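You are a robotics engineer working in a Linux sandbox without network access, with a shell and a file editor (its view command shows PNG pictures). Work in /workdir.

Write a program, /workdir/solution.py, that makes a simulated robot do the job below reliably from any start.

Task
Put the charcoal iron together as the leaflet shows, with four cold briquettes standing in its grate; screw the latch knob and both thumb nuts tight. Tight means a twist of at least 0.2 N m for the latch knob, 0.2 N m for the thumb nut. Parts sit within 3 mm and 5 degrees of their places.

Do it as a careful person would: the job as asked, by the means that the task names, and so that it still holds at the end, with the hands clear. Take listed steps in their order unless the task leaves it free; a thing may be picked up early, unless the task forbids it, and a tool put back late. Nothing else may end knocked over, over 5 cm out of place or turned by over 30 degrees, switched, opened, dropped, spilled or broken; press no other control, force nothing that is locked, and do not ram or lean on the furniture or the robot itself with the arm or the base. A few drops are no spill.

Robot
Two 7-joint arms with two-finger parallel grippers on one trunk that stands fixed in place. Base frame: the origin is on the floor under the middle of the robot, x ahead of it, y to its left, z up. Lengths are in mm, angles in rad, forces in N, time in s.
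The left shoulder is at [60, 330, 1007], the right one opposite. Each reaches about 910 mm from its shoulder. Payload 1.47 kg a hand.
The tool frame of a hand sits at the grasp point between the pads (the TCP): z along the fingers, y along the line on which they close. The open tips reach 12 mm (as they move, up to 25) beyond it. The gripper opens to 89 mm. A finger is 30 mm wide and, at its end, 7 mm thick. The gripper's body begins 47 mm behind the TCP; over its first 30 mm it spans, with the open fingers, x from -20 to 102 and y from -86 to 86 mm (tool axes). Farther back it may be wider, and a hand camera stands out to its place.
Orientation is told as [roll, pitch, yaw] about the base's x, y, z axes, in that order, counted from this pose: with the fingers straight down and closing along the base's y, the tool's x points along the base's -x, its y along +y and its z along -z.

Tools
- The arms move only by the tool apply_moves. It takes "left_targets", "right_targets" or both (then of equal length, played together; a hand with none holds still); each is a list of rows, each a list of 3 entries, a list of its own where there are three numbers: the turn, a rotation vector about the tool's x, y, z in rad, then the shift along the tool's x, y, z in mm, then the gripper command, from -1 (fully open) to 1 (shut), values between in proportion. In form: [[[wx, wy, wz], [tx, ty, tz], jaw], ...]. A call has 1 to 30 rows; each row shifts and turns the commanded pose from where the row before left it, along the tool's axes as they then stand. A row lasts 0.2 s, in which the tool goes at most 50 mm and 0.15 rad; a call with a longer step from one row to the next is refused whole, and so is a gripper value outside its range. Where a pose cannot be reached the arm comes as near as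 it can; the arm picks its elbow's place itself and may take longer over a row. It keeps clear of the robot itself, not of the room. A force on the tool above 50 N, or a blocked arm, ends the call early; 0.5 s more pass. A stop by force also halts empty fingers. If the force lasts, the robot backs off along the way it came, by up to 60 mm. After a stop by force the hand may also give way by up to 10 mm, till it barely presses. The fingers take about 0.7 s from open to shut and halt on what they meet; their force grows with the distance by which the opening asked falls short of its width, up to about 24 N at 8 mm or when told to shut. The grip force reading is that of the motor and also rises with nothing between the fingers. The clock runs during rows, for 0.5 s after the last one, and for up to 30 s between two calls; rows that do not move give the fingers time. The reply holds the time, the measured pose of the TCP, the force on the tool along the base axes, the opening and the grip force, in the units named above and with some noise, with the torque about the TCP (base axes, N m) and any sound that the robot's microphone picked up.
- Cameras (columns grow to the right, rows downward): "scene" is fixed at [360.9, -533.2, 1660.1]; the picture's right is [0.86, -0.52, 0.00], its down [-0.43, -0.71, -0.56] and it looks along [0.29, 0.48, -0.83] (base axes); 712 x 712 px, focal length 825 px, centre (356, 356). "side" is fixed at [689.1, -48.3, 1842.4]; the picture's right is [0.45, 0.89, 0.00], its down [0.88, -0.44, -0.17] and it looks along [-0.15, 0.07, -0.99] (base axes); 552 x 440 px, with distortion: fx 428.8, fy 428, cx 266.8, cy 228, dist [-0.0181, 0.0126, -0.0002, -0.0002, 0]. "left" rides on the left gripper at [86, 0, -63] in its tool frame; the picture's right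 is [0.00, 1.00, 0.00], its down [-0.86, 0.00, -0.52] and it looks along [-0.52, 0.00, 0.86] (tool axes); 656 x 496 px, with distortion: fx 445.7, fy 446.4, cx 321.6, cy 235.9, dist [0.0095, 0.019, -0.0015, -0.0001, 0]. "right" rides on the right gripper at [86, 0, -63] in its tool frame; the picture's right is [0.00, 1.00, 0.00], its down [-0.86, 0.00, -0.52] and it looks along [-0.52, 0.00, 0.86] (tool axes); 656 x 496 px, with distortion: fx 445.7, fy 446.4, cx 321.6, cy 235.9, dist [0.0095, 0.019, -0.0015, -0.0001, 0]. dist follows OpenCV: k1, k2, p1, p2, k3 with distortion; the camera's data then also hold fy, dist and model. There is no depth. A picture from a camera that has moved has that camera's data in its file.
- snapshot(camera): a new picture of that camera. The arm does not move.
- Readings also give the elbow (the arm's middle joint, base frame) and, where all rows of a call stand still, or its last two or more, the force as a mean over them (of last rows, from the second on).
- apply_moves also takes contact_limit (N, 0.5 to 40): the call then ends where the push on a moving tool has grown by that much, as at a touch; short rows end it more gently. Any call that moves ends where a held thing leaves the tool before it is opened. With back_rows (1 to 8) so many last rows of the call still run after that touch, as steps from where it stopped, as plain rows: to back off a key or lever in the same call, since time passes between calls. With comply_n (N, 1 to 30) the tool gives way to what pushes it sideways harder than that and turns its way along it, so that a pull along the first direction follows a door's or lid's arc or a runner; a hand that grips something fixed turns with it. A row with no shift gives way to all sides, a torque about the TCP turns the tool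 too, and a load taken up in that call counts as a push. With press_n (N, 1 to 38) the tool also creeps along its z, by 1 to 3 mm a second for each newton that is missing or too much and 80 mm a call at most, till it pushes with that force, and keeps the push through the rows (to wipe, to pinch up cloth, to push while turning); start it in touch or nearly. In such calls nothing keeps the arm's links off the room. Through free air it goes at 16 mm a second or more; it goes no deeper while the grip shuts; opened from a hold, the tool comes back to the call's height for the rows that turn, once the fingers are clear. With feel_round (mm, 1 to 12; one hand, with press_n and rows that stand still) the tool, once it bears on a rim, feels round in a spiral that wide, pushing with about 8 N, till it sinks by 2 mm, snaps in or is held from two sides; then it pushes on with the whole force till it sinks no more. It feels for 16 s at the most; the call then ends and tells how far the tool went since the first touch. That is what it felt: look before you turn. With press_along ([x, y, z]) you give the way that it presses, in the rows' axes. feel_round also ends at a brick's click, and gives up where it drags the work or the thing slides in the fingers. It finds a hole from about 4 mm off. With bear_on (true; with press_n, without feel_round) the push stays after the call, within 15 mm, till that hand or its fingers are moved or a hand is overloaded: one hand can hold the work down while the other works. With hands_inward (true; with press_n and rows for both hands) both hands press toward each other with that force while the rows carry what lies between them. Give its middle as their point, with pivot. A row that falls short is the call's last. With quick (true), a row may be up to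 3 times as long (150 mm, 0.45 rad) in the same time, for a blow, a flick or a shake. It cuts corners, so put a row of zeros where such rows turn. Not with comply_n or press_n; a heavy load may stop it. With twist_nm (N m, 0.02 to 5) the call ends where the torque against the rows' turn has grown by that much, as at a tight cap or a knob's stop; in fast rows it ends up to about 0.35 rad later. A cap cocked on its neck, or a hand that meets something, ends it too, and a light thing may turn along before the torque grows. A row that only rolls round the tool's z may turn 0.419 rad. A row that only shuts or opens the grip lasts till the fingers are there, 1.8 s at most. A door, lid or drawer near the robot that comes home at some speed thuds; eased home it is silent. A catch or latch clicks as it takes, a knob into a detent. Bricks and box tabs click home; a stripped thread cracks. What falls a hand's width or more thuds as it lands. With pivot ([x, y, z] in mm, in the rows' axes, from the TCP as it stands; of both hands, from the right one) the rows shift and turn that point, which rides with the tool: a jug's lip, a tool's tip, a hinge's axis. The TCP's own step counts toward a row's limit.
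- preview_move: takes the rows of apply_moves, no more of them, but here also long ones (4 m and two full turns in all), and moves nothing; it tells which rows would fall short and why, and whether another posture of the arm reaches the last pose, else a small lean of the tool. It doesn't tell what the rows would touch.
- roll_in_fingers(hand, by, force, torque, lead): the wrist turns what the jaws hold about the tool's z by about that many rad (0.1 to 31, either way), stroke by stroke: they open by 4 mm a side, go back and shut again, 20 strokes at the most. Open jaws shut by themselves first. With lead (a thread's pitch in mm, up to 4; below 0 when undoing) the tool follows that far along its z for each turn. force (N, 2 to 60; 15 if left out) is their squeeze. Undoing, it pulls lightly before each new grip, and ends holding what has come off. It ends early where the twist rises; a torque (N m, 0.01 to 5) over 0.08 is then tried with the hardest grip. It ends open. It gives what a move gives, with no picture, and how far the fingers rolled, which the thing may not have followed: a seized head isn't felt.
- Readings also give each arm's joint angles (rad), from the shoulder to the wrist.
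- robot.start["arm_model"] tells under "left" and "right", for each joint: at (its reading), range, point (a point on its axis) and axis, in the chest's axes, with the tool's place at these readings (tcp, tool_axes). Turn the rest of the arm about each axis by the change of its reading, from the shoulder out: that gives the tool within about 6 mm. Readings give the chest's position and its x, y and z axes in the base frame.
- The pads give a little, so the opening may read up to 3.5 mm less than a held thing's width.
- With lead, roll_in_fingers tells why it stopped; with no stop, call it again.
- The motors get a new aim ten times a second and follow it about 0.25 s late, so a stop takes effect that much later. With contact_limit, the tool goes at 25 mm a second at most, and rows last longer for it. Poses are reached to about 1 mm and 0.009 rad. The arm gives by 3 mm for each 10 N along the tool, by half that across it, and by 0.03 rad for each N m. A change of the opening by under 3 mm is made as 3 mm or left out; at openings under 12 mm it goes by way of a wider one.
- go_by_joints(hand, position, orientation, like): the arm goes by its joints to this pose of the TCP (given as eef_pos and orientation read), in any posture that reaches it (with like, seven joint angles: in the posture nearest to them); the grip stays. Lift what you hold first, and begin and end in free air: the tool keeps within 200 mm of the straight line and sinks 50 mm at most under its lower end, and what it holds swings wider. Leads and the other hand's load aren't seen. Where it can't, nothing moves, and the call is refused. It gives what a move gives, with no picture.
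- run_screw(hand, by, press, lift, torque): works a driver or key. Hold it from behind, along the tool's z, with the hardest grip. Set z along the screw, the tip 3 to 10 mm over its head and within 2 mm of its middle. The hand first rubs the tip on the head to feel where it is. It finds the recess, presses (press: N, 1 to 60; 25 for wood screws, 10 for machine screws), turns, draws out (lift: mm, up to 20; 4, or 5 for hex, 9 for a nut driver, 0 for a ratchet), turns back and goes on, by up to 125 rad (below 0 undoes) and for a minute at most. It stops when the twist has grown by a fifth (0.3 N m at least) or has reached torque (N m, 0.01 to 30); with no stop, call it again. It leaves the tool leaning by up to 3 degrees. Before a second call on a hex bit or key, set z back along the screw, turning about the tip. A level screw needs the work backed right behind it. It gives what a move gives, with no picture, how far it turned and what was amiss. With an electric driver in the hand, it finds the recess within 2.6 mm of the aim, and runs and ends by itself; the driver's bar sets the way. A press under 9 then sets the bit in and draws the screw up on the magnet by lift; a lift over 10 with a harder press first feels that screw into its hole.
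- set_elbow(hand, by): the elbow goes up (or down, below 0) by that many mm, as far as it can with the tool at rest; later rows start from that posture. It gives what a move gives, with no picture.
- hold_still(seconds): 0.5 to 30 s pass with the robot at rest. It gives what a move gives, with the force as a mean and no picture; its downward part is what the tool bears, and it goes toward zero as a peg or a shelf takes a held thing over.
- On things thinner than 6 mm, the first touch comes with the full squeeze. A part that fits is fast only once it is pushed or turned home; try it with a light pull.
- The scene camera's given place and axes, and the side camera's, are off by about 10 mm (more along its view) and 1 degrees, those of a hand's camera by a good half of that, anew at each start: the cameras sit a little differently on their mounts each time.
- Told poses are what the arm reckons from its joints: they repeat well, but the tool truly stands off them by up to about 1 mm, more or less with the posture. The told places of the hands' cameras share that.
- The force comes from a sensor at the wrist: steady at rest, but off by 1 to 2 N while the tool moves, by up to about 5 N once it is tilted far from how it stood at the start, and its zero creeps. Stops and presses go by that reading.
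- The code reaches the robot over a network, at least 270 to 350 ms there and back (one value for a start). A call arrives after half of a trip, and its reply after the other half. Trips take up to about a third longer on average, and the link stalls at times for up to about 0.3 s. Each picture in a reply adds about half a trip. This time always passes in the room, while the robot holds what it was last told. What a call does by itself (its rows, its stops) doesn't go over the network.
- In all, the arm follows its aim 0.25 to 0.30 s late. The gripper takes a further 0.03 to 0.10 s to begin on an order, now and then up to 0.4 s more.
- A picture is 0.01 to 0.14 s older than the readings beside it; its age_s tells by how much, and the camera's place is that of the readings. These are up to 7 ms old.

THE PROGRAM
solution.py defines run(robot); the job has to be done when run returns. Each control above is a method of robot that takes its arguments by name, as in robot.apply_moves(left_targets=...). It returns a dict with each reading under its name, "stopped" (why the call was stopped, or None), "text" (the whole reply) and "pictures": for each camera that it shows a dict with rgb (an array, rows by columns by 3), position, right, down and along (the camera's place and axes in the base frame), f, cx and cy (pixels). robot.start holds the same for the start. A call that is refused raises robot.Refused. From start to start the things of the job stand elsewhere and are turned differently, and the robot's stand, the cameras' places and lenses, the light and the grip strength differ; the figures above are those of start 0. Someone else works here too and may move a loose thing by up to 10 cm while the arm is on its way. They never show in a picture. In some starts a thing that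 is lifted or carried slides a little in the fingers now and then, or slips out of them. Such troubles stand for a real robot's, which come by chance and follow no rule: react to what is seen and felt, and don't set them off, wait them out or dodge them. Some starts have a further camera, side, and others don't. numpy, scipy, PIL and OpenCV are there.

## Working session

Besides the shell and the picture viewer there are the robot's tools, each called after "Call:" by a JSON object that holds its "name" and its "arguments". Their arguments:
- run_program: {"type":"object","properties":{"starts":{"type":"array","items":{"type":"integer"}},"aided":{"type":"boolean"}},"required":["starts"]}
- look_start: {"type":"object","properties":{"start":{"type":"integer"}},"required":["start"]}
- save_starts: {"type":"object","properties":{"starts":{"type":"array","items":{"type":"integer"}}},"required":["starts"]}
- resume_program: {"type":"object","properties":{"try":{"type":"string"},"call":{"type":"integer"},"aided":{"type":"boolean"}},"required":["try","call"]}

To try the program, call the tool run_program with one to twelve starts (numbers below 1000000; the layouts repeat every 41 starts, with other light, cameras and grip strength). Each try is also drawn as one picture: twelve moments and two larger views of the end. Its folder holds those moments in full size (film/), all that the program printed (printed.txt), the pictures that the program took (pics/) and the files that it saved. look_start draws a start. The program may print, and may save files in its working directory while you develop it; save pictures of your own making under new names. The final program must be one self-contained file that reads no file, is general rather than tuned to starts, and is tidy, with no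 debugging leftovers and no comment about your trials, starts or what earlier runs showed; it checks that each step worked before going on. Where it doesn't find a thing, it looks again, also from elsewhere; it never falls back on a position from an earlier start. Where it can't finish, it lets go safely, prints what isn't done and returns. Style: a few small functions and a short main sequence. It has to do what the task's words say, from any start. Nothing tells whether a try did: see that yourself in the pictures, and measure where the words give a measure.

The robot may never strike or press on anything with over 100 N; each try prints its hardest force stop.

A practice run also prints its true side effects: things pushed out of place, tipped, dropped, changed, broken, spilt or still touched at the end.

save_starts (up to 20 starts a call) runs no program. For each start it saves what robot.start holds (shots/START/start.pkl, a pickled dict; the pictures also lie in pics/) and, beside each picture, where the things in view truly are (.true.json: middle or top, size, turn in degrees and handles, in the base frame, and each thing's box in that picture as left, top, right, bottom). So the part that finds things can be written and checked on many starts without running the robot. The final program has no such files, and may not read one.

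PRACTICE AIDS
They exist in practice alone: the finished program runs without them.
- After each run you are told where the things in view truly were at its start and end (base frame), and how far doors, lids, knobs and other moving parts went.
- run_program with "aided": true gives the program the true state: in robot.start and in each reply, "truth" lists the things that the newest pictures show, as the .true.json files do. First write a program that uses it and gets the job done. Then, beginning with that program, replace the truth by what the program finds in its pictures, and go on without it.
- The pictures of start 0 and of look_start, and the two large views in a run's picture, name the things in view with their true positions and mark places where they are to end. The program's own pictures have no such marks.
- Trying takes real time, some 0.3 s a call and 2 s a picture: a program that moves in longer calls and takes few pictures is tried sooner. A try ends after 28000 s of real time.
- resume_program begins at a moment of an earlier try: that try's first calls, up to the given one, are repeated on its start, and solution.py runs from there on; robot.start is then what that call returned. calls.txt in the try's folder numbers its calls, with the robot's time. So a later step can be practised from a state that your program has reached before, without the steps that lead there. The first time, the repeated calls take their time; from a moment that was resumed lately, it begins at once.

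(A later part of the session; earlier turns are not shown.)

Call:
{"name": "run_program", "arguments": {"starts": [207,208,211,213,214,217,219,220,221,232], "aided": true}}

```text
start 207: the program ran to its end; ended at 1561 s after 737 calls; force stops 0; side effects: none; picture: runs/039_start207/film.png
truly, at the start (base frame, mm): fire grate middle [441.0, 236.0, 775.0], turned -14.0 degrees; charcoal briquette middle [415.0, 68.0, 772.0], turned -54.0 degrees; charcoal briquette middle [700.0, 208.0, 754.0], turned 87.0 degrees; charcoal briquette middle [647.0, -40.0, 772.0], turned -179.0 degrees; charcoal briquette middle [709.0, 141.0, 754.0], turned 87.0 degrees; iron lid middle [435.0, -395.0, 801.0], turned -90.0 degrees; heat shield middle [555.0, -390.0, 762.0], turned -90.0 degrees; handle pillar middle [409.0, -225.0, 774.0], turned -169.0 degrees; handle pillar middle [321.0, 104.0, 762.0], turned 47.0 degrees; wooden handle middle [635.0, -202.0, 763.0], turned 69.0 degrees; latch knob middle [328.0, -199.0, 754.0], turned -54.0 degrees; thumb nut middle [324.0, -351.0, 747.0], turned -51.0 degrees; thumb nut middle [534.0, 65.0, 759.0], turned 12.0 degrees; charcoal iron middle [515.0, -98.0, 794.0], turned -90.0 degrees; iron parts board middle [510.0, -100.0, 752.0], turned -90.0 degrees
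truly, at the end (base frame, mm): fire grate middle [514.0, -81.0, 787.0], turned -90.0 degrees; charcoal briquette middle [514.0, -7.0, 792.0], turned 52.0 degrees; charcoal briquette middle [514.0, -150.0, 792.0], turned -136.0 degrees; charcoal briquette middle [515.0, -43.0, 792.0], turned 177.0 degrees; charcoal briquette middle [514.0, -113.0, 792.0], turned 44.0 degrees; iron lid middle [515.0, -98.0, 871.0], turned -90.0 degrees; heat shield middle [516.0, -67.0, 839.0], turned 90.0 degrees; handle pillar middle [515.0, -132.0, 863.0], turned 72.0 degrees; handle pillar middle [516.0, -3.0, 863.0], turned 32.0 degrees; wooden handle middle [516.0, -68.0, 897.0], turned 90.0 degrees; latch knob middle [514.0, -188.0, 843.0], turned -155.0 degrees; thumb nut middle [515.0, -133.0, 915.0], turned 61.0 degrees; thumb nut middle [516.0, -3.0, 915.0], turned 99.0 degrees
Setback: the grate is not where it was.
The iron is put together.
calls 737 robot 1561s real 2226s

start 208: the program ran to its end; ended at 1636 s after 751 calls; force stops 0; side effects: none; picture: runs/039_start208/film.png
truly, at the start (base frame, mm): fire grate middle [499.0, 352.0, 775.0], turned 62.0 degrees; charcoal briquette middle [735.0, 372.0, 772.0], turned 7.0 degrees; charcoal briquette middle [669.0, 355.0, 772.0], turned 61.0 degrees; charcoal briquette middle [508.0, 20.0, 772.0], turned -154.0 degrees; charcoal briquette middle [758.0, 123.0, 772.0], turned 144.0 degrees; iron lid middle [535.0, -295.0, 801.0], turned -90.0 degrees; heat shield middle [655.0, -290.0, 762.0], turned -90.0 degrees; handle pillar middle [431.0, 55.0, 762.0], turned -113.0 degrees; handle pillar middle [728.0, -36.0, 774.0], turned -112.0 degrees; wooden handle middle [749.0,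 -186.0, 763.0], turned 80.0 degrees; latch knob middle [630.0, -166.0, 766.0], turned 20.0 degrees; thumb nut middle [723.0, 60.0, 759.0], turned -77.0 degrees; thumb nut middle [434.0, -216.0, 747.0], turned -166.0 degrees; charcoal iron middle [615.0, 2.0, 794.0], turned -90.0 degrees; iron parts board middle [610.0, 0.0, 752.0], turned -90.0 degrees
truly, at the end (base frame, mm): fire grate middle [616.0, 21.0, 787.0], turned -90.0 degrees; charcoal briquette middle [616.0, 60.0, 792.0], turned 94.0 degrees; charcoal briquette middle [617.0, 97.0, 792.0], turned 144.0 degrees; charcoal briquette middle [616.0, -11.0, 792.0], turned 102.0 degrees; charcoal briquette middle [616.0, -48.0, 792.0], turned 71.0 degrees; iron lid middle [614.0, 1.0, 871.0], turned -90.0 degrees; heat shield middle [615.0, 31.0, 839.0], turned -90.0 degrees; handle pillar middle [615.0, 96.0, 863.0], turned 22.0 degrees; handle pillar middle [615.0, -33.0, 863.0], turned -103.0 degrees; wooden handle middle [615.0, 31.0, 897.0], turned -90.0 degrees; latch knob middle [615.0, -88.0, 843.0], turned -39.0 degrees; thumb nut middle [614.0, -34.0, 915.0], turned -129.0 degrees; thumb nut middle [614.0, 96.0, 915.0], turned -150.0 degrees
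Setback: the handle slipped out.
The iron is put together.
calls 751 robot 1636s real 2531s

start 211: the program ran to its end; ended at 1471 s after 674 calls; force stops 0; side effects: none; picture: runs/039_start211/film.png
truly, at the start (base frame, mm): fire grate middle [424.0, 161.0, 775.0], turned -83.0 degrees; charcoal briquette middle [594.0, 81.0, 772.0], turned 103.0 degrees; charcoal briquette middle [759.0, 166.0, 754.0], turned -88.0 degrees; charcoal briquette middle [683.0, 53.0, 772.0], turned 85.0 degrees; charcoal briquette middle [671.0, 313.0, 760.0], turned -62.0 degrees; iron lid middle [485.0, -445.0, 801.0], turned -90.0 degrees; heat shield middle [605.0, -440.0, 762.0], turned -90.0 degrees; handle pillar middle [580.0, 169.0, 774.0], turned 73.0 degrees; handle pillar middle [709.0, -171.0, 774.0], turned -57.0 degrees; wooden handle middle [680.0, -440.0, 763.0], turned -90.0 degrees; latch knob middle [676.0, -273.0, 766.0], turned 104.0 degrees; thumb nut middle [390.0, 29.0, 750.0], turned -35.0 degrees; thumb nut middle [696.0, -77.0, 759.0], turned 129.0 degrees; charcoal iron middle [565.0, -148.0, 794.0], turned -90.0 degrees; iron parts board middle [560.0, -150.0, 752.0], turned -90.0 degrees
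truly, at the end (base frame, mm): fire grate middle [565.0, -131.0, 787.0], turned -90.0 degrees; charcoal briquette middle [564.0, -57.0, 792.0], turned 92.0 degrees; charcoal briquette middle [565.0, -201.0, 792.0], turned -45.0 degrees; charcoal briquette middle [566.0, -164.0, 792.0], turned 36.0 degrees; charcoal briquette middle [565.0, -93.0, 792.0], turned -151.0 degrees; iron lid middle [564.0, -149.0, 871.0], turned -90.0 degrees; heat shield middle [564.0, -118.0, 839.0], turned 90.0 degrees; handle pillar middle [565.0, -184.0, 863.0], turned 42.0 degrees; handle pillar middle [565.0, -54.0, 863.0], turned -59.0 degrees; wooden handle middle [564.0, -119.0, 897.0], turned 90.0 degrees; latch knob middle [565.0, -238.0, 843.0], turned -67.0 degrees; thumb nut middle [564.0, -184.0, 915.0], turned 150.0 degrees; thumb nut middle [564.0, -54.0, 915.0], turned -119.0 degrees
The iron is put together.
calls 674 robot 1471s real 2191s

start 213: the program ran to its end; ended at 1478 s after 672 calls; force stops 0; side effects: none; picture: runs/039_start213/film.png
truly, at the start (base frame, mm): fire grate middle [546.0, 406.0, 775.0], turned 104.0 degrees; charcoal briquette middle [652.0, 201.0, 772.0], turned 34.0 degrees; charcoal briquette middle [742.0, 161.0, 772.0], turned -100.0 degrees; charcoal briquette middle [463.0, 30.0, 772.0], turned -38.0 degrees; charcoal briquette middle [506.0, 269.0, 772.0], turned 125.0 degrees; iron lid middle [535.0, -295.0, 801.0], turned -90.0 degrees; heat shield middle [655.0, -290.0, 762.0], turned -90.0 degrees; handle pillar middle [516.0, 187.0, 774.0], turned 34.0 degrees; handle pillar middle [747.0, 248.0, 774.0], turned -97.0 degrees; wooden handle middle [730.0, -290.0, 763.0], turned -90.0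 degrees; latch knob middle [415.0, -221.0, 754.0], turned 45.0 degrees; thumb nut middle [561.0, 198.0, 759.0], turned -109.0 degrees; thumb nut middle [765.0, 88.0, 759.0], turned -23.0 degrees; charcoal iron middle [615.0, 2.0, 794.0], turned -90.0 degrees; iron parts board middle [610.0, 0.0, 752.0], turned -90.0 degrees
truly, at the end (base frame, mm): fire grate middle [616.0, 21.0, 787.0], turned -90.0 degrees; charcoal briquette middle [616.0, 58.0, 792.0], turned 134.0 degrees; charcoal briquette middle [616.0, -48.0, 792.0], turned 109.0 degrees; charcoal briquette middle [617.0, 95.0, 792.0], turned -24.0 degrees; iron lid middle [615.0, 2.0, 871.0], turned -90.0 degrees; heat shield middle [616.0, 33.0, 839.0], turned -90.0 degrees; handle pillar middle [617.0, 98.0, 863.0], turned -87.0 degrees; handle pillar middle [615.0, -32.0, 863.0], turned -143.0 degrees; wooden handle middle [616.0, 34.0, 897.0], turned 90.0 degrees; latch knob middle [615.0, -88.0, 843.0], turned -51.0 degrees; thumb nut middle [616.0, 98.0, 915.0], turned -140.0 degrees; thumb nut middle [615.0, -32.0, 915.0], turned -61.0 degrees
The iron is put together.
calls 672 robot 1478s real 2203s

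start 214: the program ran to its end; ended at 1778 s after 826 calls; force stops 0; side effects: none; picture: runs/039_start214/film.png
truly, at the start (base frame, mm): fire grate middle [322.0, 339.0, 775.0], turned 116.0 degrees; charcoal briquette middle [590.0, 305.0, 772.0], turned 94.0 degrees; charcoal briquette middle [464.0, 349.0, 772.0], turned 22.0 degrees; charcoal briquette middle [603.0, 79.0, 772.0], turned 57.0 degrees; charcoal briquette middle [268.0, 103.0, 754.0], turned 92.0 degrees; iron lid middle [323.0, -285.0, 801.0], turned -114.0 degrees; heat shield middle [505.0, -240.0, 762.0], turned -90.0 degrees; handle pillar middle [499.0, 392.0, 774.0], turned -80.0 degrees; handle pillar middle [355.0, 200.0, 774.0], turned -93.0 degrees; wooden handle middle [571.0, -263.0, 763.0], turned 88.0 degrees; latch knob middle [569.0, -60.0, 766.0], turned -168.0 degrees; thumb nut middle [588.0, -113.0, 759.0], turned 39.0 degrees; thumb nut middle [472.0, 212.0, 759.0], turned 64.0 degrees; charcoal iron middle [465.0, 52.0, 794.0], turned -90.0 degrees; iron parts board middle [460.0, 50.0, 752.0], turned -90.0 degrees; iron leaflet middle [789.0, 64.0, 873.0], turned -96.0 degrees
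truly, at the end (base frame, mm): fire grate middle [466.0, 69.0, 787.0], turned -90.0 degrees; charcoal briquette middle [467.0, 143.0, 792.0], turned -174.0 degrees; charcoal briquette middle [466.0, 107.0, 792.0], turned -14.0 degrees; charcoal briquette middle [466.0, 36.0, 792.0], turned 58.0 degrees; charcoal briquette middle [465.0, -1.0, 792.0], turned 101.0 degrees; iron lid middle [466.0, 51.0, 871.0], turned -90.0 degrees; heat shield middle [466.0, 81.0, 839.0], turned -90.0 degrees; handle pillar middle [466.0, 16.0, 863.0], turned -7.0 degrees; handle pillar middle [466.0, 146.0, 863.0], turned 40.0 degrees; wooden handle middle [466.0, 81.0, 897.0], turned 90.0 degrees; latch knob middle [465.0, -38.0, 843.0], turned -177.0 degrees; thumb nut middle [466.0, 147.0, 915.0], turned 35.0 degrees; thumb nut middle [466.0, 17.0, 915.0], turned 178.0 degrees
Setback: the nut slipped out.
The iron is put together.
calls 826 robot 1778s real 2860s

start 217: the program ran to its end; ended at 1898 s after 952 calls; force stops 0; side effects: none; picture: runs/039_start217/film.png
truly, at the start (base frame, mm): fire grate middle [404.0, 150.0, 775.0], turned -83.0 degrees; charcoal briquette middle [625.0, 220.0, 772.0], turned -21.0 degrees; charcoal briquette middle [633.0, 22.0, 772.0], turned 0.0 degrees; charcoal briquette middle [583.0, 346.0, 760.0], turned -94.0 degrees; charcoal briquette middle [669.0, -73.0, 772.0], turned 54.0 degrees; iron lid middle [435.0, -395.0, 801.0], turned -90.0 degrees; heat shield middle [555.0, -390.0, 762.0], turned -90.0 degrees; handle pillar middle [359.0, -177.0, 774.0], turned -18.0 degrees; handle pillar middle [515.0, 212.0, 774.0], turned -85.0 degrees; wooden handle middle [619.0, -361.0, 763.0], turned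 83.0 degrees; latch knob middle [418.0, -152.0, 766.0], turned 116.0 degrees; thumb nut middle [340.0, -54.0, 750.0], turned 84.0 degrees; thumb nut middle [406.0, -86.0, 759.0], turned -73.0 degrees; charcoal iron middle [515.0, -98.0, 794.0], turned -90.0 degrees; iron parts board middle [510.0, -100.0, 752.0], turned -90.0 degrees
truly, at the end (base frame, mm): fire grate middle [515.0, -78.0, 787.0], turned -90.0 degrees; charcoal briquette middle [514.0, -112.0, 792.0], turned -40.0 degrees; charcoal briquette middle [516.0, -3.0, 792.0], turned 69.0 degrees; iron lid middle [514.0, -99.0, 871.0], turned -90.0 degrees; heat shield middle [515.0, -68.0, 839.0], turned 90.0 degrees; handle pillar middle [514.0, -3.0, 863.0], turned -122.0 degrees; handle pillar middle [515.0, -133.0, 863.0], turned 3.0 degrees; wooden handle middle [515.0, -68.0, 897.0], turned 89.0 degrees; latch knob middle [515.0, -188.0, 843.0], turned 155.0 degrees; thumb nut middle [514.0, -133.0, 915.0], turned 68.0 degrees; thumb nut middle [515.0, -3.0, 915.0], turned 148.0 degrees
Setback: the briquette is not where it was.
Setback: the briquette is not in its seat.
Setback: the briquette is not in its seat.
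Setback: the briquette does not go into its seat.
The iron is put together.
calls 952 robot 1898s real 2694s

start 219: the program ran to its end; ended at 1973 s after 915 calls; force stops 0; side effects: none; picture: runs/039_start219/film.png
truly, at the start (base frame, mm): fire grate middle [474.0, 162.0, 775.0], turned -172.0 degrees; charcoal briquette middle [714.0, 62.0, 772.0], turned -132.0 degrees; charcoal briquette middle [662.0, 296.0, 760.0], turned 94.0 degrees; charcoal briquette middle [370.0, -28.0, 754.0], turned -88.0 degrees; charcoal briquette middle [567.0, 313.0, 760.0], turned 54.0 degrees; iron lid middle [453.0, -504.0, 801.0], turned -113.0 degrees; heat shield middle [605.0, -440.0, 762.0], turned -90.0 degrees; handle pillar middle [522.0, 23.0, 774.0], turned -93.0 degrees; handle pillar middle [387.0, 46.0, 762.0], turned -75.0 degrees; wooden handle middle [688.0, -328.0, 763.0], turned 72.0 degrees; latch knob middle [667.0, -97.0, 766.0], turned 5.0 degrees; thumb nut middle [743.0, -160.0, 747.0], turned 102.0 degrees; thumb nut middle [402.0, -251.0, 759.0], turned -109.0 degrees; charcoal iron middle [565.0, -149.0, 794.0], turned -90.0 degrees; iron parts board middle [560.0, -150.0, 752.0], turned -90.0 degrees
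truly, at the end (base frame, mm): fire grate middle [566.0, -131.0, 787.0], turned -90.0 degrees; charcoal briquette middle [566.0, -165.0, 792.0], turned 169.0 degrees; charcoal briquette middle [567.0, -93.0, 792.0], turned 123.0 degrees; charcoal briquette middle [566.0, -201.0, 792.0], turned 75.0 degrees; charcoal briquette middle [566.0, -57.0, 792.0], turned 145.0 degrees; iron lid middle [565.0, -149.0, 871.0], turned -90.0 degrees; heat shield middle [566.0, -118.0, 839.0], turned -90.0 degrees; handle pillar middle [565.0, -184.0, 863.0], turned 8.0 degrees; handle pillar middle [566.0, -54.0, 863.0], turned 179.0 degrees; wooden handle middle [565.0, -118.0, 897.0], turned -90.0 degrees; latch knob middle [564.0, -238.0, 843.0], turned -57.0 degrees; thumb nut middle [564.0, -184.0, 915.0], turned 98.0 degrees; thumb nut middle [565.0, -54.0, 915.0], turned 117.0 degrees
Setback: the shield slipped out.
Setback: the fingers met something above the handle.
Setback: the handle is not where it was.
The iron is put together.
calls 915 robot 1973s real 2961s

start 220: the program ran to its end; ended at 1440 s after 694 calls; force stops 0; side effects: none; picture: runs/039_start220/film.png
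truly, at the start (base frame, mm): fire grate middle [476.0, 318.0, 775.0], turned -112.0 degrees; charcoal briquette middle [652.0, 478.0, 772.0], turned -77.0 degrees; charcoal briquette middle [693.0, 249.0, 772.0], turned 54.0 degrees; charcoal briquette middle [715.0, 171.0, 772.0], turned 102.0 degrees; charcoal briquette middle [625.0, 297.0, 772.0], turned -85.0 degrees; iron lid middle [485.0, -245.0, 801.0], turned -90.0 degrees; heat shield middle [605.0, -240.0, 762.0], turned -90.0 degrees; handle pillar middle [656.0, 179.0, 774.0], turned -166.0 degrees; handle pillar middle [369.0, 69.0, 762.0], turned -36.0 degrees; wooden handle middle [701.0, 34.0, 763.0], turned -116.0 degrees; latch knob middle [649.0, -113.0, 766.0], turned 98.0 degrees; thumb nut middle [737.0, -80.0, 747.0], turned 33.0 degrees; thumb nut middle [366.0, -85.0, 747.0], turned 143.0 degrees; iron parts board middle [560.0, 50.0, 752.0], turned -90.0 degrees; charcoal iron middle [565.0, 52.0, 794.0], turned -90.0 degrees
truly, at the end (base frame, mm): fire grate middle [565.0, 70.0, 787.0], turned -90.0 degrees; charcoal briquette middle [566.0, 144.0, 792.0], turned 114.0 degrees; charcoal briquette middle [566.0, 0.0, 792.0], turned -21.0 degrees; charcoal briquette middle [565.0, 109.0, 792.0], turned -152.0 degrees; charcoal briquette middle [566.0, 36.0, 792.0], turned 6.0 degrees; iron lid middle [565.0, 51.0, 871.0], turned -90.0 degrees; heat shield middle [566.0, 81.0, 839.0], turned 90.0 degrees; handle pillar middle [565.0, 16.0, 863.0], turned 58.0 degrees; handle pillar middle [566.0, 146.0, 863.0], turned -36.0 degrees; wooden handle middle [565.0, 81.0, 897.0], turned -90.0 degrees; latch knob middle [565.0, -38.0, 843.0], turned 141.0 degrees; thumb nut middle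 [564.0, 16.0, 915.0], turned 49.0 degrees; thumb nut middle [565.0, 146.0, 915.0], turned 22.0 degrees
The iron is put together.
calls 694 robot 1440s real 2070s

start 221: the program ran to its end; ended at 1470 s after 718 calls; force stops 0; side effects: none; picture: runs/039_start221/film.png
truly, at the start (base frame, mm): fire grate middle [423.0, 219.0, 775.0], turned 84.0 degrees; charcoal briquette middle [481.0, 361.0, 772.0], turned 47.0 degrees; charcoal briquette middle [281.0, 134.0, 760.0], turned -43.0 degrees; charcoal briquette middle [652.0, 268.0, 754.0], turned 90.0 degrees; charcoal briquette middle [585.0, -58.0, 772.0], turned -119.0 degrees; iron lid middle [385.0, -345.0, 801.0], turned -90.0 degrees; heat shield middle [505.0, -340.0, 762.0], turned -90.0 degrees; handle pillar middle [285.0, -108.0, 762.0], turned -76.0 degrees; handle pillar middle [268.0, 183.0, 762.0], turned -103.0 degrees; wooden handle middle [580.0, -340.0, 763.0], turned -90.0 degrees; latch knob middle [320.0, -17.0, 766.0], turned 179.0 degrees; thumb nut middle [280.0, -217.0, 747.0], turned -38.0 degrees; thumb nut middle [593.0, -154.0, 759.0], turned 45.0 degrees; charcoal iron middle [465.0, -48.0, 794.0], turned -90.0 degrees; iron parts board middle [460.0, -50.0, 752.0], turned -90.0 degrees; iron leaflet middle [777.0, -40.0, 873.0], turned -87.0 degrees
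truly, at the end (base frame, mm): fire grate middle [465.0, -30.0, 787.0], turned -90.0 degrees; charcoal briquette middle [465.0, -63.0, 792.0], turned 135.0 degrees; charcoal briquette middle [466.0, 45.0, 792.0], turned -29.0 degrees; charcoal briquette middle [465.0, -100.0, 792.0], turned 164.0 degrees; charcoal briquette middle [466.0, 9.0, 792.0], turned 121.0 degrees; iron lid middle [464.0, -49.0, 871.0], turned -90.0 degrees; heat shield middle [465.0, -19.0, 839.0], turned 90.0 degrees; handle pillar middle [465.0, -84.0, 863.0], turned 44.0 degrees; handle pillar middle [465.0, 46.0, 863.0], turned 15.0 degrees; wooden handle middle [465.0, -19.0, 897.0], turned 90.0 degrees; latch knob middle [465.0, -138.0, 843.0], turned -55.0 degrees; thumb nut middle [464.0, -84.0, 915.0], turned -158.0 degrees; thumb nut middle [464.0, 46.0, 915.0], turned 58.0 degrees
Setback: the handle is not in its seat.
The iron is put together.
calls 718 robot 1470s real 2044s

start 232: the program ran to its end; ended at 1553 s after 745 calls; force stops 0; side effects: none; picture: runs/039_start232/film.png
truly, at the start (base frame, mm): fire grate middle [417.0, 297.0, 775.0], turned -22.0 degrees; charcoal briquette middle [617.0, 366.0, 772.0], turned -115.0 degrees; charcoal briquette middle [665.0, 388.0, 772.0], turned -175.0 degrees; charcoal briquette middle [617.0, 192.0, 772.0], turned -162.0 degrees; charcoal briquette middle [411.0, 461.0, 772.0], turned -15.0 degrees; iron lid middle [426.0, -241.0, 801.0], turned 99.0 degrees; heat shield middle [555.0, -240.0, 762.0], turned -90.0 degrees; handle pillar middle [534.0, 420.0, 774.0], turned -39.0 degrees; handle pillar middle [351.0, -56.0, 774.0], turned -76.0 degrees; wooden handle middle [631.0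, -124.0, 763.0], turned 71.0 degrees; latch knob middle [376.0, 106.0, 766.0], turned 5.0 degrees; thumb nut middle [667.0, 70.0, 759.0], turned -79.0 degrees; thumb nut middle [340.0, 51.0, 750.0], turned 0.0 degrees; charcoal iron middle [515.0, 52.0, 794.0], turned -90.0 degrees; iron parts board middle [510.0, 50.0, 752.0], turned -90.0 degrees; iron leaflet middle [820.0, 72.0, 873.0], turned -89.0 degrees
truly, at the end (base frame, mm): fire grate middle [515.0, 70.0, 787.0], turned -90.0 degrees; charcoal briquette middle [515.0, 110.0, 792.0], turned -27.0 degrees; charcoal briquette middle [514.0, 38.0, 792.0], turned 20.0 degrees; charcoal briquette middle [515.0, 2.0, 792.0], turned -54.0 degrees; iron lid middle [514.0, 51.0, 871.0], turned -90.0 degrees; heat shield middle [515.0, 83.0, 839.0], turned 90.0 degrees; handle pillar middle [515.0, 146.0, 863.0], turned 39.0 degrees; handle pillar middle [514.0, 17.0, 863.0], turned -166.0 degrees; wooden handle middle [515.0, 82.0, 897.0], turned -91.0 degrees; latch knob middle [514.0, -38.0, 843.0], turned -141.0 degrees; thumb nut middle [515.0, 147.0, 915.0], turned -80.0 degrees; thumb nut middle [514.0, 17.0, 915.0], turned -79.0 degrees
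Setback: the handle slipped out.
The iron is put together.
calls 745 robot 1553s real 2432s
```

```bash
cd /workdir; grep -n '> pick\|> recover\|sits\|lower\|search\|Setback\|!' runs/039_start217/log.txt | cut -c1-220 | sed -n 1,90p
```

```text
86:[98 175s] > pick grate left cost0.0 w11.4 at[403.2 149.2 774.1] lean0 grasp[-2.2  0.  48.2] tilt-0
108:[114 202s]  > lower 
111:[116 210s]  < lower True off[-0.  -0.2  0. ]
115:[118 214s] > sits 
124:[126 225s] < sits True
126:[126 225s] > pick briquette right cost0.7 w28 at[668.5 -74.  770. ] lean0 grasp[-7.  0. 39.] tilt-0
148:[142 255s]  > lower 
153:[146 281s]  < lower True off[ 3.  -0.4  1.3]
157:[148 284s] > sits 
166:[156 295s] < sits True
168:[156 295s] > pick briquette right cost0.7 w28 at[632.5  21.  769.9] lean0 grasp[-7.  0. 39.] tilt-0
195:[177 329s]  > lower 
198:[179 334s]  < lower True off[0.1 1.5 1.4]
202:[181 337s] > sits 
211:[189 348s] < sits False
212:[189 348s] > sits 
220:[196 358s] < sits True
222:[196 358s] > pick briquette left cost0.0 w28 at[624.2 219.4 769.8] lean0 grasp[-0.  0. 39.] tilt-0
230:[202 371s]  > search 
243:[216 394s] ! SETBACK pick the briquette is not where it was
245:[216 394s] > recover 
254:[224 407s] > sits 
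262:[231 417s] < sits True
263:[231 417s] > sits 
271:[238 427s] < sits False
272:[238 427s] > sits 
280:[245 436s] < sits False
281:[245 436s] > search 
292:[256 452s] > recover 
301:[264 466s] > sits 
309:[271 476s] < sits True
310:[271 476s] > pick briquette right cost0.0 w28 at[514.8 -46.5 791.2] lean0 grasp[-0.  0. 39.] tilt-0
332:[287 504s]  > lower 
337:[291 518s]  < lower True off[-0.3 -4.7  1.1]
341:[293 521s] > sits 
350:[301 532s] < sits True
352:[301 532s] > pick briquette left cost0.0 w28 at[582.2 344.9 758.1] lean0 grasp[-0.  0. 42.] tilt-0
374:[317 557s]  > lower 
377:[319 562s]  < lower True off[ 0.6 -0.5 -0.3]
381:[321 566s] > sits 
390:[329 577s] < sits False
391:[329 577s] > sits 
399:[336 587s] < sits False
400:[336 587s] > search 
411:[347 605s] > recover 
420:[355 617s] > sits 
428:[362 628s] < sits True
429:[362 628s] > sits 
437:[369 637s] < sits True
438:[369 637s] > pick briquette right cost0.0 w28 at[ 515.8 -118.5  791.9] lean0 grasp[-0.  0. 39.] tilt-0
459:[384 662s]  > lower 
464:[388 686s]  < lower False off[-0.8  3.   3. ]
470:[391 690s]  > lower 
475:[395 702s]  < lower False off[-1.9 -3.8  3.3]
481:[398 705s]  > lower 
486:[402 729s]  < lower False off[0.7 1.9 2.7]
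488:[403 731s] ! SETBACK insert the briquette does not go into its seat
490:[403 731s] > recover 
524:[431 773s] > sits 
532:[438 784s] < sits True
533:[438 784s] > sits 
541:[445 794s] < sits True
542:[445 794s] > pick briquette left cost0.0 w28 at[435.1 102.8 770.1] lean0 grasp[-0.  0. 39.] tilt-0
565:[462 821s]  > lower 
568:[464 826s]  < lower True off[-0.3 -0.1  0.2]
572:[466 829s] > sits 
581:[474 840s] < sits True
583:[474 840s] > pick briquette left cost1.7 w28 at[533.7 238.4 769.9] lean0 grasp[-7.  0. 42.] tilt-0
604:[489 862s]  > lower 
607:[491 868s]  < lower True off[ 0.2 -0.1 -0.3]
611:[493 871s] > sits 
619:[500 880s] < sits True
621:[500 880s] > sits 
629:[507 892s] < sits True
630:[507 892s] > sits 
638:[514 901s] < sits True
639:[514 901s] > sits 
647:[521 911s] < sits True
648:[521 911s] > sits 
656:[528 921s] < sits True
657:[528 921s] > pick lid right cost2.7 w24 at[ 434.1 -396.2  799.3] lean0 grasp[-30.5   0.   31.7] tilt-0
680:[545 964s]  > lower 
687:[551 978s]  < lower True off[-0.8 -0.2  1.3]
691:[553 983s] > sits 
701:[563 997s] < sits True
703:[563 997s] > pick knob right cost13.8 w28 at[ 416.9 -153.4  764. ] lean90 grasp[25.1  0.  30.1] tilt67
726:[580 1027s]  > lower 
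729:[582 1032s]  < lower True off[-0.6  0.1 -0.7]
733:[584 1035s] > sits 
746:[594 1051s] < sits True
```

```bash
cd /workdir/dev; cat go.py; python3 go.py 039 2>&1 | tail -40
```

```text
"true offsets of the parts from their seats, as last seen"
import sys,pickle,numpy as np
np.set_printoptions(precision=1,suppress=True,linewidth=200)
for r in sys.argv[1:]:
    V=pickle.load(open(f'/workdir/runs/{r}/views.pkl','rb'))['views']
    last={}
    for v in V:
        T={}
        for t in v['truth']: T.setdefault(t['name'],[]).append(t)
        if 'charcoal iron' not in T: continue
        b=T['charcoal iron'][0];a=np.radians(b['yaw']);R=np.array([[np.cos(a),np.sin(a),0],[-np.sin(a),np.cos(a),0],[0,0,1]])
        for k in('fire grate','iron lid','heat shield','wooden handle'):
            if k in T: t=T[k][0];last[k]=np.r_[R@(np.array(t['centre'])-b['centre']),(t['yaw']-b['yaw']+90)%180-90]
        if len(T.get('charcoal briquette',[]))==4:
            B=np.array([R@(np.array(t['centre'])-b['centre']) for t in T['charcoal briquette']]);last['b']=B[np.argsort(B[:,0])][:,:2].ravel()
    print(r[4:],*last.values())
Traceback (most recent call last):
  File "/workdir/dev/go.py", line 5, in <module>
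    V=pickle.load(open(f'/workdir/runs/{r}/views.pkl','rb'))['views']
                  ~~~~^^^^^^^^^^^^^^^^^^^^^^^^^^^^^^^^^^^^^
FileNotFoundError: [Errno 2] No such file or directory: '/workdir/runs/039/views.pkl'
```

```bash
cd /workdir/dev; python3 go.py $(cd ../runs; ls -d 039_*) 2>&1 | tail -40; sed -n 100,200p ../runs/039_start217/log.txt | cut -c1-230
```

```text
start207 [-18.  -1.  -7.   0.] [-1.  0. 77.  0.] [-32.   1.  45.   0.] [-31.   1. 103.   0.] [-92.  -1. -56.   0.  14.  -1.  51.  -1.]
start208 [-19.   1.  -7.   0.] [ 1. -1. 77.  0.] [-29.   0.  45.   0.] [-29.   0. 103.   0.] [-95.   2. -58.   1.  13.   1.  50.   1.]
start211 [-17.   0.  -7.   0.] [ 1. -1. 77.  0.] [-30.  -1.  45.   0.] [-29.  -1. 103.   0.] [-91.  -1. -55.   0.  16.   1.  53.  -0.]
start213 [-19.   1.  -7.   0.] [ 0.  0. 77.  0.] [-31.   1.  45.   0.] [-32.   1. 103.   0.] [-93.   2. -56.   1.  14.   1.  50.   1.]
start214 [-18.   1.  -7.   0.] [ 0.  1. 77.  0.] [-30.   1.  45.   0.] [-30.   1. 103.   0.] [-92.   2. -56.   1.  15.   1.  52.  -0.]
start217 [-20.   0.  -7.   0.] [ 1. -1. 77.  0.] [-30.   0.  45.   0.] [-30.   0. 103.  -1.] [-95.   1. -59.  -1.  14.  -1.  49.  -0.]
start219 [-17.    0.7  -7.    1. ] [ 1.  0. 77.  1.] [-30.    0.5  45.    1. ] [-30.   -0.5 103.    1. ] [-91.   -0.6 -55.    1.   17.    1.3  53.    1.9]
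start220 [-18.   0.  -7.   0.] [ 1. -0. 77.  0.] [-29.   1.  45.   0.] [-29.   0. 103.   0.] [-92.   1. -57.   0.  16.   1.  52.   1.]
start221 [-18.   0.  -7.   0.] [ 1. -1. 77.  0.] [-29.   0.  45.   0.] [-29.   0. 103.   0.] [-93.   1. -57.   1.  15.  -0.  52.  -0.]
start232 [-18.   1.  -7.   0.] [ 1. -0. 77.  0.] [-31.   1.  45.   0.] [-30.   1. 103.  -1.] [-93.   1. -58.   1.  14.  -0.  50.   1.]
[109 194s]  > carry 
[110 196s]   . go_by l 0  p [404.9 151.7 888.4] w 11.9 F [-0.2 -0.1 -4.9] Tz 0.01 G 28.4   
[111 199s]   . go_by l 0  p [514.  -78.  934.2] w 11.9 F [-0.3  0.1 -5.1] Tz 0.01 G 28.3   
[112 200s]   . go_by l 0  p [514.8 -78.4 896.5] w 11.9 F [ 0.  -0.1 -5.1] Tz 0.01 G 28.1   
[112 200s]  > check_load 
[114 202s]   . snap left 30
[114 202s]  < check_load slid[-0.1 -0.1  0.1 -0.  -0.1  0. ] q0.54 est[514.1 -81.5 872.8] lean0.3 err[-0.9 -1.5 -0.2] tilt0 dyaw-0.1
[114 202s]  = refit body q0.00 moved [0. 0. 0.] est[514.2 -98.5 792.8] lean0.1 err[-0.8 -0.5 -1.2] tilt0 dyaw0.0
[114 202s]  > lower 
[115 204s]   . apply l 5 {'contact_limit': 8} p [514.6 -77.9 871.3] w 11.9 F [-0.2 -0.1 -5. ] Tz 0.02 G 28.0   
[116 210s]   . apply l 23 {'contact_limit': 4} p [515.1 -78.3 810.3] w 11.9 F [-0.2 -0.1 -5. ] Tz 0.02 G 28.2 STOP stopped in row 23 (left hand): the force on the tool changed by as much as was asked; the commanded pose now lies o
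[116 210s]  < lower True off[-0.  -0.2  0. ]
[116 210s]  > release 
[117 212s]   . apply l 2  p [514.6 -78.4 808.9] w 18.7 F [-0.2 -0.1  0. ] Tz 0.01 G 0.0   
[118 214s]   . apply l 5  p [514.2 -77.9 859.2] w 18.7 F [-0.2 -0.1  0.1] Tz 0.0 G 0.0   
[118 214s] > sits 
[119 216s]  . apply l 2  p [514.3 -78.  859.3] w 88.6 F [-0.3 -0.1  0. ] Tz 0.0 G 0.1   
[120 218s]  . go_by l 0  p [516.2 -56.3 966.8] w 88.6 F [-0.4 -0.1  0.1] Tz -0.01 G 0.0   
[122 219s]  . snap left 31
[123 222s]  . go_by l 0  p [526.5 -76.5 962.8] w 88.6 F [ 0.   0.1 -0.1] Tz -0.01 G 0.1   
[124 224s]  . go_by l 0  p [536.  -93.7 966.6] w 88.6 F [ 0.1 -0.2  0. ] Tz 0.0 G 0.1   
[126 225s]  . snap left 32
[126 225s]  = refit body q0.62 moved [-0.   0.3  0.9] est[514.2 -98.2 793.7] lean0.2 err[-0.8 -0.2 -0.3] tilt0 dyaw-0.0
[126 225s]  = refit grate q0.53 moved [ 0.3 -0.1  0.6] est[514.6 -81.  788. ] lean0.3 err[-0.4  0.   1. ] tilt0 dyaw0.0
[126 225s] < sits True
[126 225s] ==== STEP 1 briquette try 0 real 367
[126 225s] > pick briquette right cost0.7 w28 at[668.5 -74.  770. ] lean0 grasp[-7.  0. 39.] tilt-0
[127 230s]  . go_by l 0  p [ 299.6  480.7 1090.3] w 88.6 F [-0.1  0.   0.2] Tz 0.01 G 0.1   
[128 232s]  . apply r 2  p [ 300.1 -480.  1089.8] w 38.9 F [-0.1 -0.1 -0.1] Tz 0.01 G 0.1   
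[129 235s]  . go_by r 0  p [669.3 -81.2 841.5] w 38.9 F [-0.3 -0.2 -0.2] Tz 0.01 G 0.1   
[131 236s]  . snap right 33
[131 236s]  = refit briquette q0.71 moved [ 0.2  1.1 -0. ] est[668.7 -72.9 770. ] lean0.0 err[-0.3  0.1 -2. ] tilt0
[132 239s]  . apply r 1  p [669.5 -80.  830.9] w 38.9 F [-0.1  0.3  0.1] Tz 0.01 G 0.1   
[133 242s]  . apply r 9 {'contact_limit': 6} p [669.  -79.5 790.3] w 38.9 F [-0.3 -0.1  0.2] Tz 0.01 G 0.1   
[134 243s]  . apply r 2  p [669.2 -79.4 790.7] w 27.7 F [-0.4 -0.2  0.5] Tz 0.02 G 27.7   
[135 245s]  . apply r 5  p [669.2 -79.4 840.4] w 27.7 F [-0.2 -0.5 -1. ] Tz 0.01 G 27.3   
[135 245s]  > check_load 
[137 246s]   . snap right 34
[137 246s]  < check_load slid[1.7 0.2 1.7 0.1 0.7 0. ] q0.50 est[669.  -73.1 820.4] lean0.9 err[-0.  -0.1 -1.6] tilt0
[137 246s] > insert 
[137 246s]  > carry 
[138 248s]   . go_by r 0  p [669.7 -79.1 880.3] w 27.7 F [-0.3 -0.4 -0.2] Tz 0.01 G 28.0   
[139 252s]   . go_by r 0  p [399.1 -95.8 921.9] w 27.7 F [-0.1 -0.1 -0.4] Tz 0.01 G 27.8   
[140 254s]   . go_by r 0  p [514.5 -16.4 884.2] w 27.7 F [-0.3  0.2 -0.4] Tz 0.01 G 27.7   
[140 254s]  > check_load 
[142 255s]   . snap right 35
[142 255s]  < check_load slid[ 0.4 -0.   0.2 -0.  -0.9  0. ] q0.63 est[514.1 -10.5 864.4] lean0.9 err[ 0.1 -0.5 -1.6] tilt1
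[142 255s]  = refit grate q0.48 moved [ 0.4 -0.2  0. ] est[514.7 -81.4 786.4] lean0.1 err[-0.3 -0.4 -0.6] tilt0 dyaw0.0
[142 255s]  > lower 
[143 260s]   . apply r 13 {'contact_limit': 8} p [515.1 -15.7 820.1] w 27.7 F [-0.1 -0.2 -0.3] Tz 0.01 G 27.8   
[144 262s]   . apply r 6 {'contact_limit': 4} p [515.5 -15.4 816.2] w 27.7 F [-0.2  0.  -0.1] Tz 0.02 G 27.9 STOP stopped in row 4 (right hand): the force on the tool changed by as much as was asked; the commanded pose now lies on
[145 263s]   . apply r 4 {'press_n': 6, 'comply_n': 2} p [514.8 -14.1 811.2] w 27.7 F [-1.1  2.   0.5] Tz 0.03 G 28.5   
[146 281s]   . apply r 4 {'press_n': 6, 'feel_round': 4} p [518.4 -16.4 810. ] w 27.7 F [-2.4  2.5  6.2] Tz 0.04 G 27.6   
[146 281s]  < lower True off[ 3.  -0.4  1.3]
[146 281s]  > release 
[147 282s]   . apply r 2  p [518.4 -16.4 810. ] w 36.4 F [-0.1  0.1 -0.2] Tz 0.01 G 0.0   
[148 284s]   . apply r 5  p [517.3 -18.4 858.3] w 36.4 F [-0.2  0.1  0.2] Tz 0.0 G 0.1   
[148 284s] > sits 
[149 286s]  . apply r 2  p [517.6 -18.8 857.9] w 88.9 F [-0.3  0.   0.3] Tz 0.01 G 0.2   
[150 288s]  . go_by r 0  p [517.4 -16.1 932.1] w 88.9 F [-0.3 -0.4 -0.3] Tz 0.02 G 0.0   
[152 289s]  . snap right 36
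[153 292s]  . go_by r 0  p [522.1  -7.6 929. ] w 88.9 F [-0.1 -0.1 -0.3] Tz 0.01 G 0.0   
[154 294s]  . go_by r 0  p [525.9  -3.2 933.1] w 88.9 F [ 0.  -0.1 -0.5] Tz 0.02 G 0.1   
[156 295s]  . snap right 37
[156 295s]  = refit body q0.54 moved [0.3 0.1 1.6] est[514.5 -98.4 794.3] lean0.2 err[-0.5 -0.4  0.3] tilt0 dyaw-0.1
[156 295s]  = refit briquette q0.25 moved [ 1.8 -1.8 -1.3] est[516.5  -8.6 790.8] lean0.9 err[-1.5  1.4 -1.2] tilt0
[156 295s] < sits True
[156 295s] ==== STEP 2 briquette try 0 real 459
[156 295s] > pick briquette right cost0.7 w28 at[632.5  21.  769.9] lean0 grasp[-7.  0. 39.] tilt-0
[157 298s]  . apply r 2  p [526.1  -2.7 933. ] w 38.9 F [-0.3  0.4 -0.2] Tz 0.0 G 0.1   
[158 300s]  . go_by r 0  p [525.6  -2.7 972.8] w 38.9 F [ 0.   0.1 -0.1] Tz 0.01 G 0.0   
[159 302s]  . go_by r 0  p [582.9  17.7 934.6] w 38.9 F [-0.6  0.2 -0.2] Tz -0.01 G 0.1   
[160 304s]  . go_by r 0  p [626.3  24.3 879.3] w 38.9 F [0.  0.1 0.4] Tz 0.0 G 0.0   
[161 305s]  . go_by r 0  p [626.4  24.8 840. ] w 38.9 F [-0.1  0.  -0.2] Tz 0.01 G 0.1   
[163 306s]  . snap right 38
[163 306s]  = refit briquette q0.74 moved [ 1.3 -0.5  0. ] est[633.7  20.5 770. ] lean0.0 err[ 0.7 -1.5 -2. ] tilt0
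[164 308s]  . apply r 1  p [628.1  25.  831.8] w 38.9 F [-0.4  0.1  0.3] Tz 0.01 G 0.1   
[165 311s]  . apply r 9 {'contact_limit': 6} p [628.5  25.3 790.3] w 38.9 F [-0.2 -0.2  0. ] Tz 0.0 G 0.1   
[166 312s]  . apply r 2  p [628.6  25.4 790.7] w 28.1 F [ 0.  -0.1  0.2] Tz 0.0 G 27.7   
[167 314s]  . apply r 5  p [628.   24.8 840.9] w 28.1 F [-0.3 -0.4 -0.4] Tz 0.0 G 28.0   
[167 314s]  > check_load 
[169 315s]   . snap right 39
[169 315s]  < check_load slid[ 1.8  0.   1.7 -0.2  0.2  0. ] q0.66 est[633.1  20.7 820.7] lean0.3 err[ 0.1 -1.3 -1.3] tilt0
[169 315s] > insert 
[169 315s]  > carry 
[170 317s]   . go_by r 0  p [627.6  25.6 880.6] w 28.1 F [-0.2 -0.1 -0.8] Tz 0.01 G 28.2   
[171 319s]   . go_by r 0  p [583.6  -2.  907.1] w 28.1 F [0.  0.7 0. ] Tz 0.01 G 27.8   
[172 322s]   . go_by r 0  p [527.1 -38.4 920.2] w 28.1 F [-0.4  0.1 -0.5] Tz 0.0 G 27.9   
[173 324s]   . go_by r 0  p [464.1 -80.2 919.1] w 28.1 F [-0.1 -0.2 -0.6] Tz 0.01 G 27.9   
[174 326s]   . go_by r 0  p [ 394.7 -125.5  902.5] w 28.1 F [-0.5  0.2 -0.4] Tz 0.0 G 27.8   
[175 327s]   . go_by r 0  p [515.1 -50.8 864.2] w 28.1 F [0.1 0.2 0.2] Tz 0.01 G 27.8   
[175 327s]  > check_load 
[177 329s]   . snap right 40
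[177 329s]  < check_load slid[ 0.2 -0.1  0.  -0.1 -0.3  0. ] q0.54 est[514.1 -45.1 843.9] lean0.3 err[-0.9 -0.1 -2.1] tilt0
[177 329s]  = refit grate q0.39 moved [ 0.9 -2.  -0.2] est[515.2 -83.3 786.2] lean0.1 err[-0.8 -0.3 -0.8] tilt0 dyaw0.9
[177 329s]  > lower 
[178 332s]   . apply r 9 {'contact_limit': 8} p [515.6 -53.6 820.1] w 28.1 F [-0.4  0.2 -0.4] Tz 0.01 G 27.7   
[179 334s]   . apply r 6 {'contact_limit': 4} p [516.  -52.1 810.3] w 28.1 F [-0.1  0.7  0.3] Tz 0.01 G 28.0 STOP stopped in row 6 (right hand): the force on the tool changed by as much as was asked; the commanded pose now lies on
[179 334s]  < lower True off[0.1 1.5 1.4]
[179 334s]  > release 
[180 335s]   . apply r 2  p [515.9 -52.9 810.1] w 36.4 F [-0.7  0.4 -0.1] Tz 0.0 G 0.1   
```

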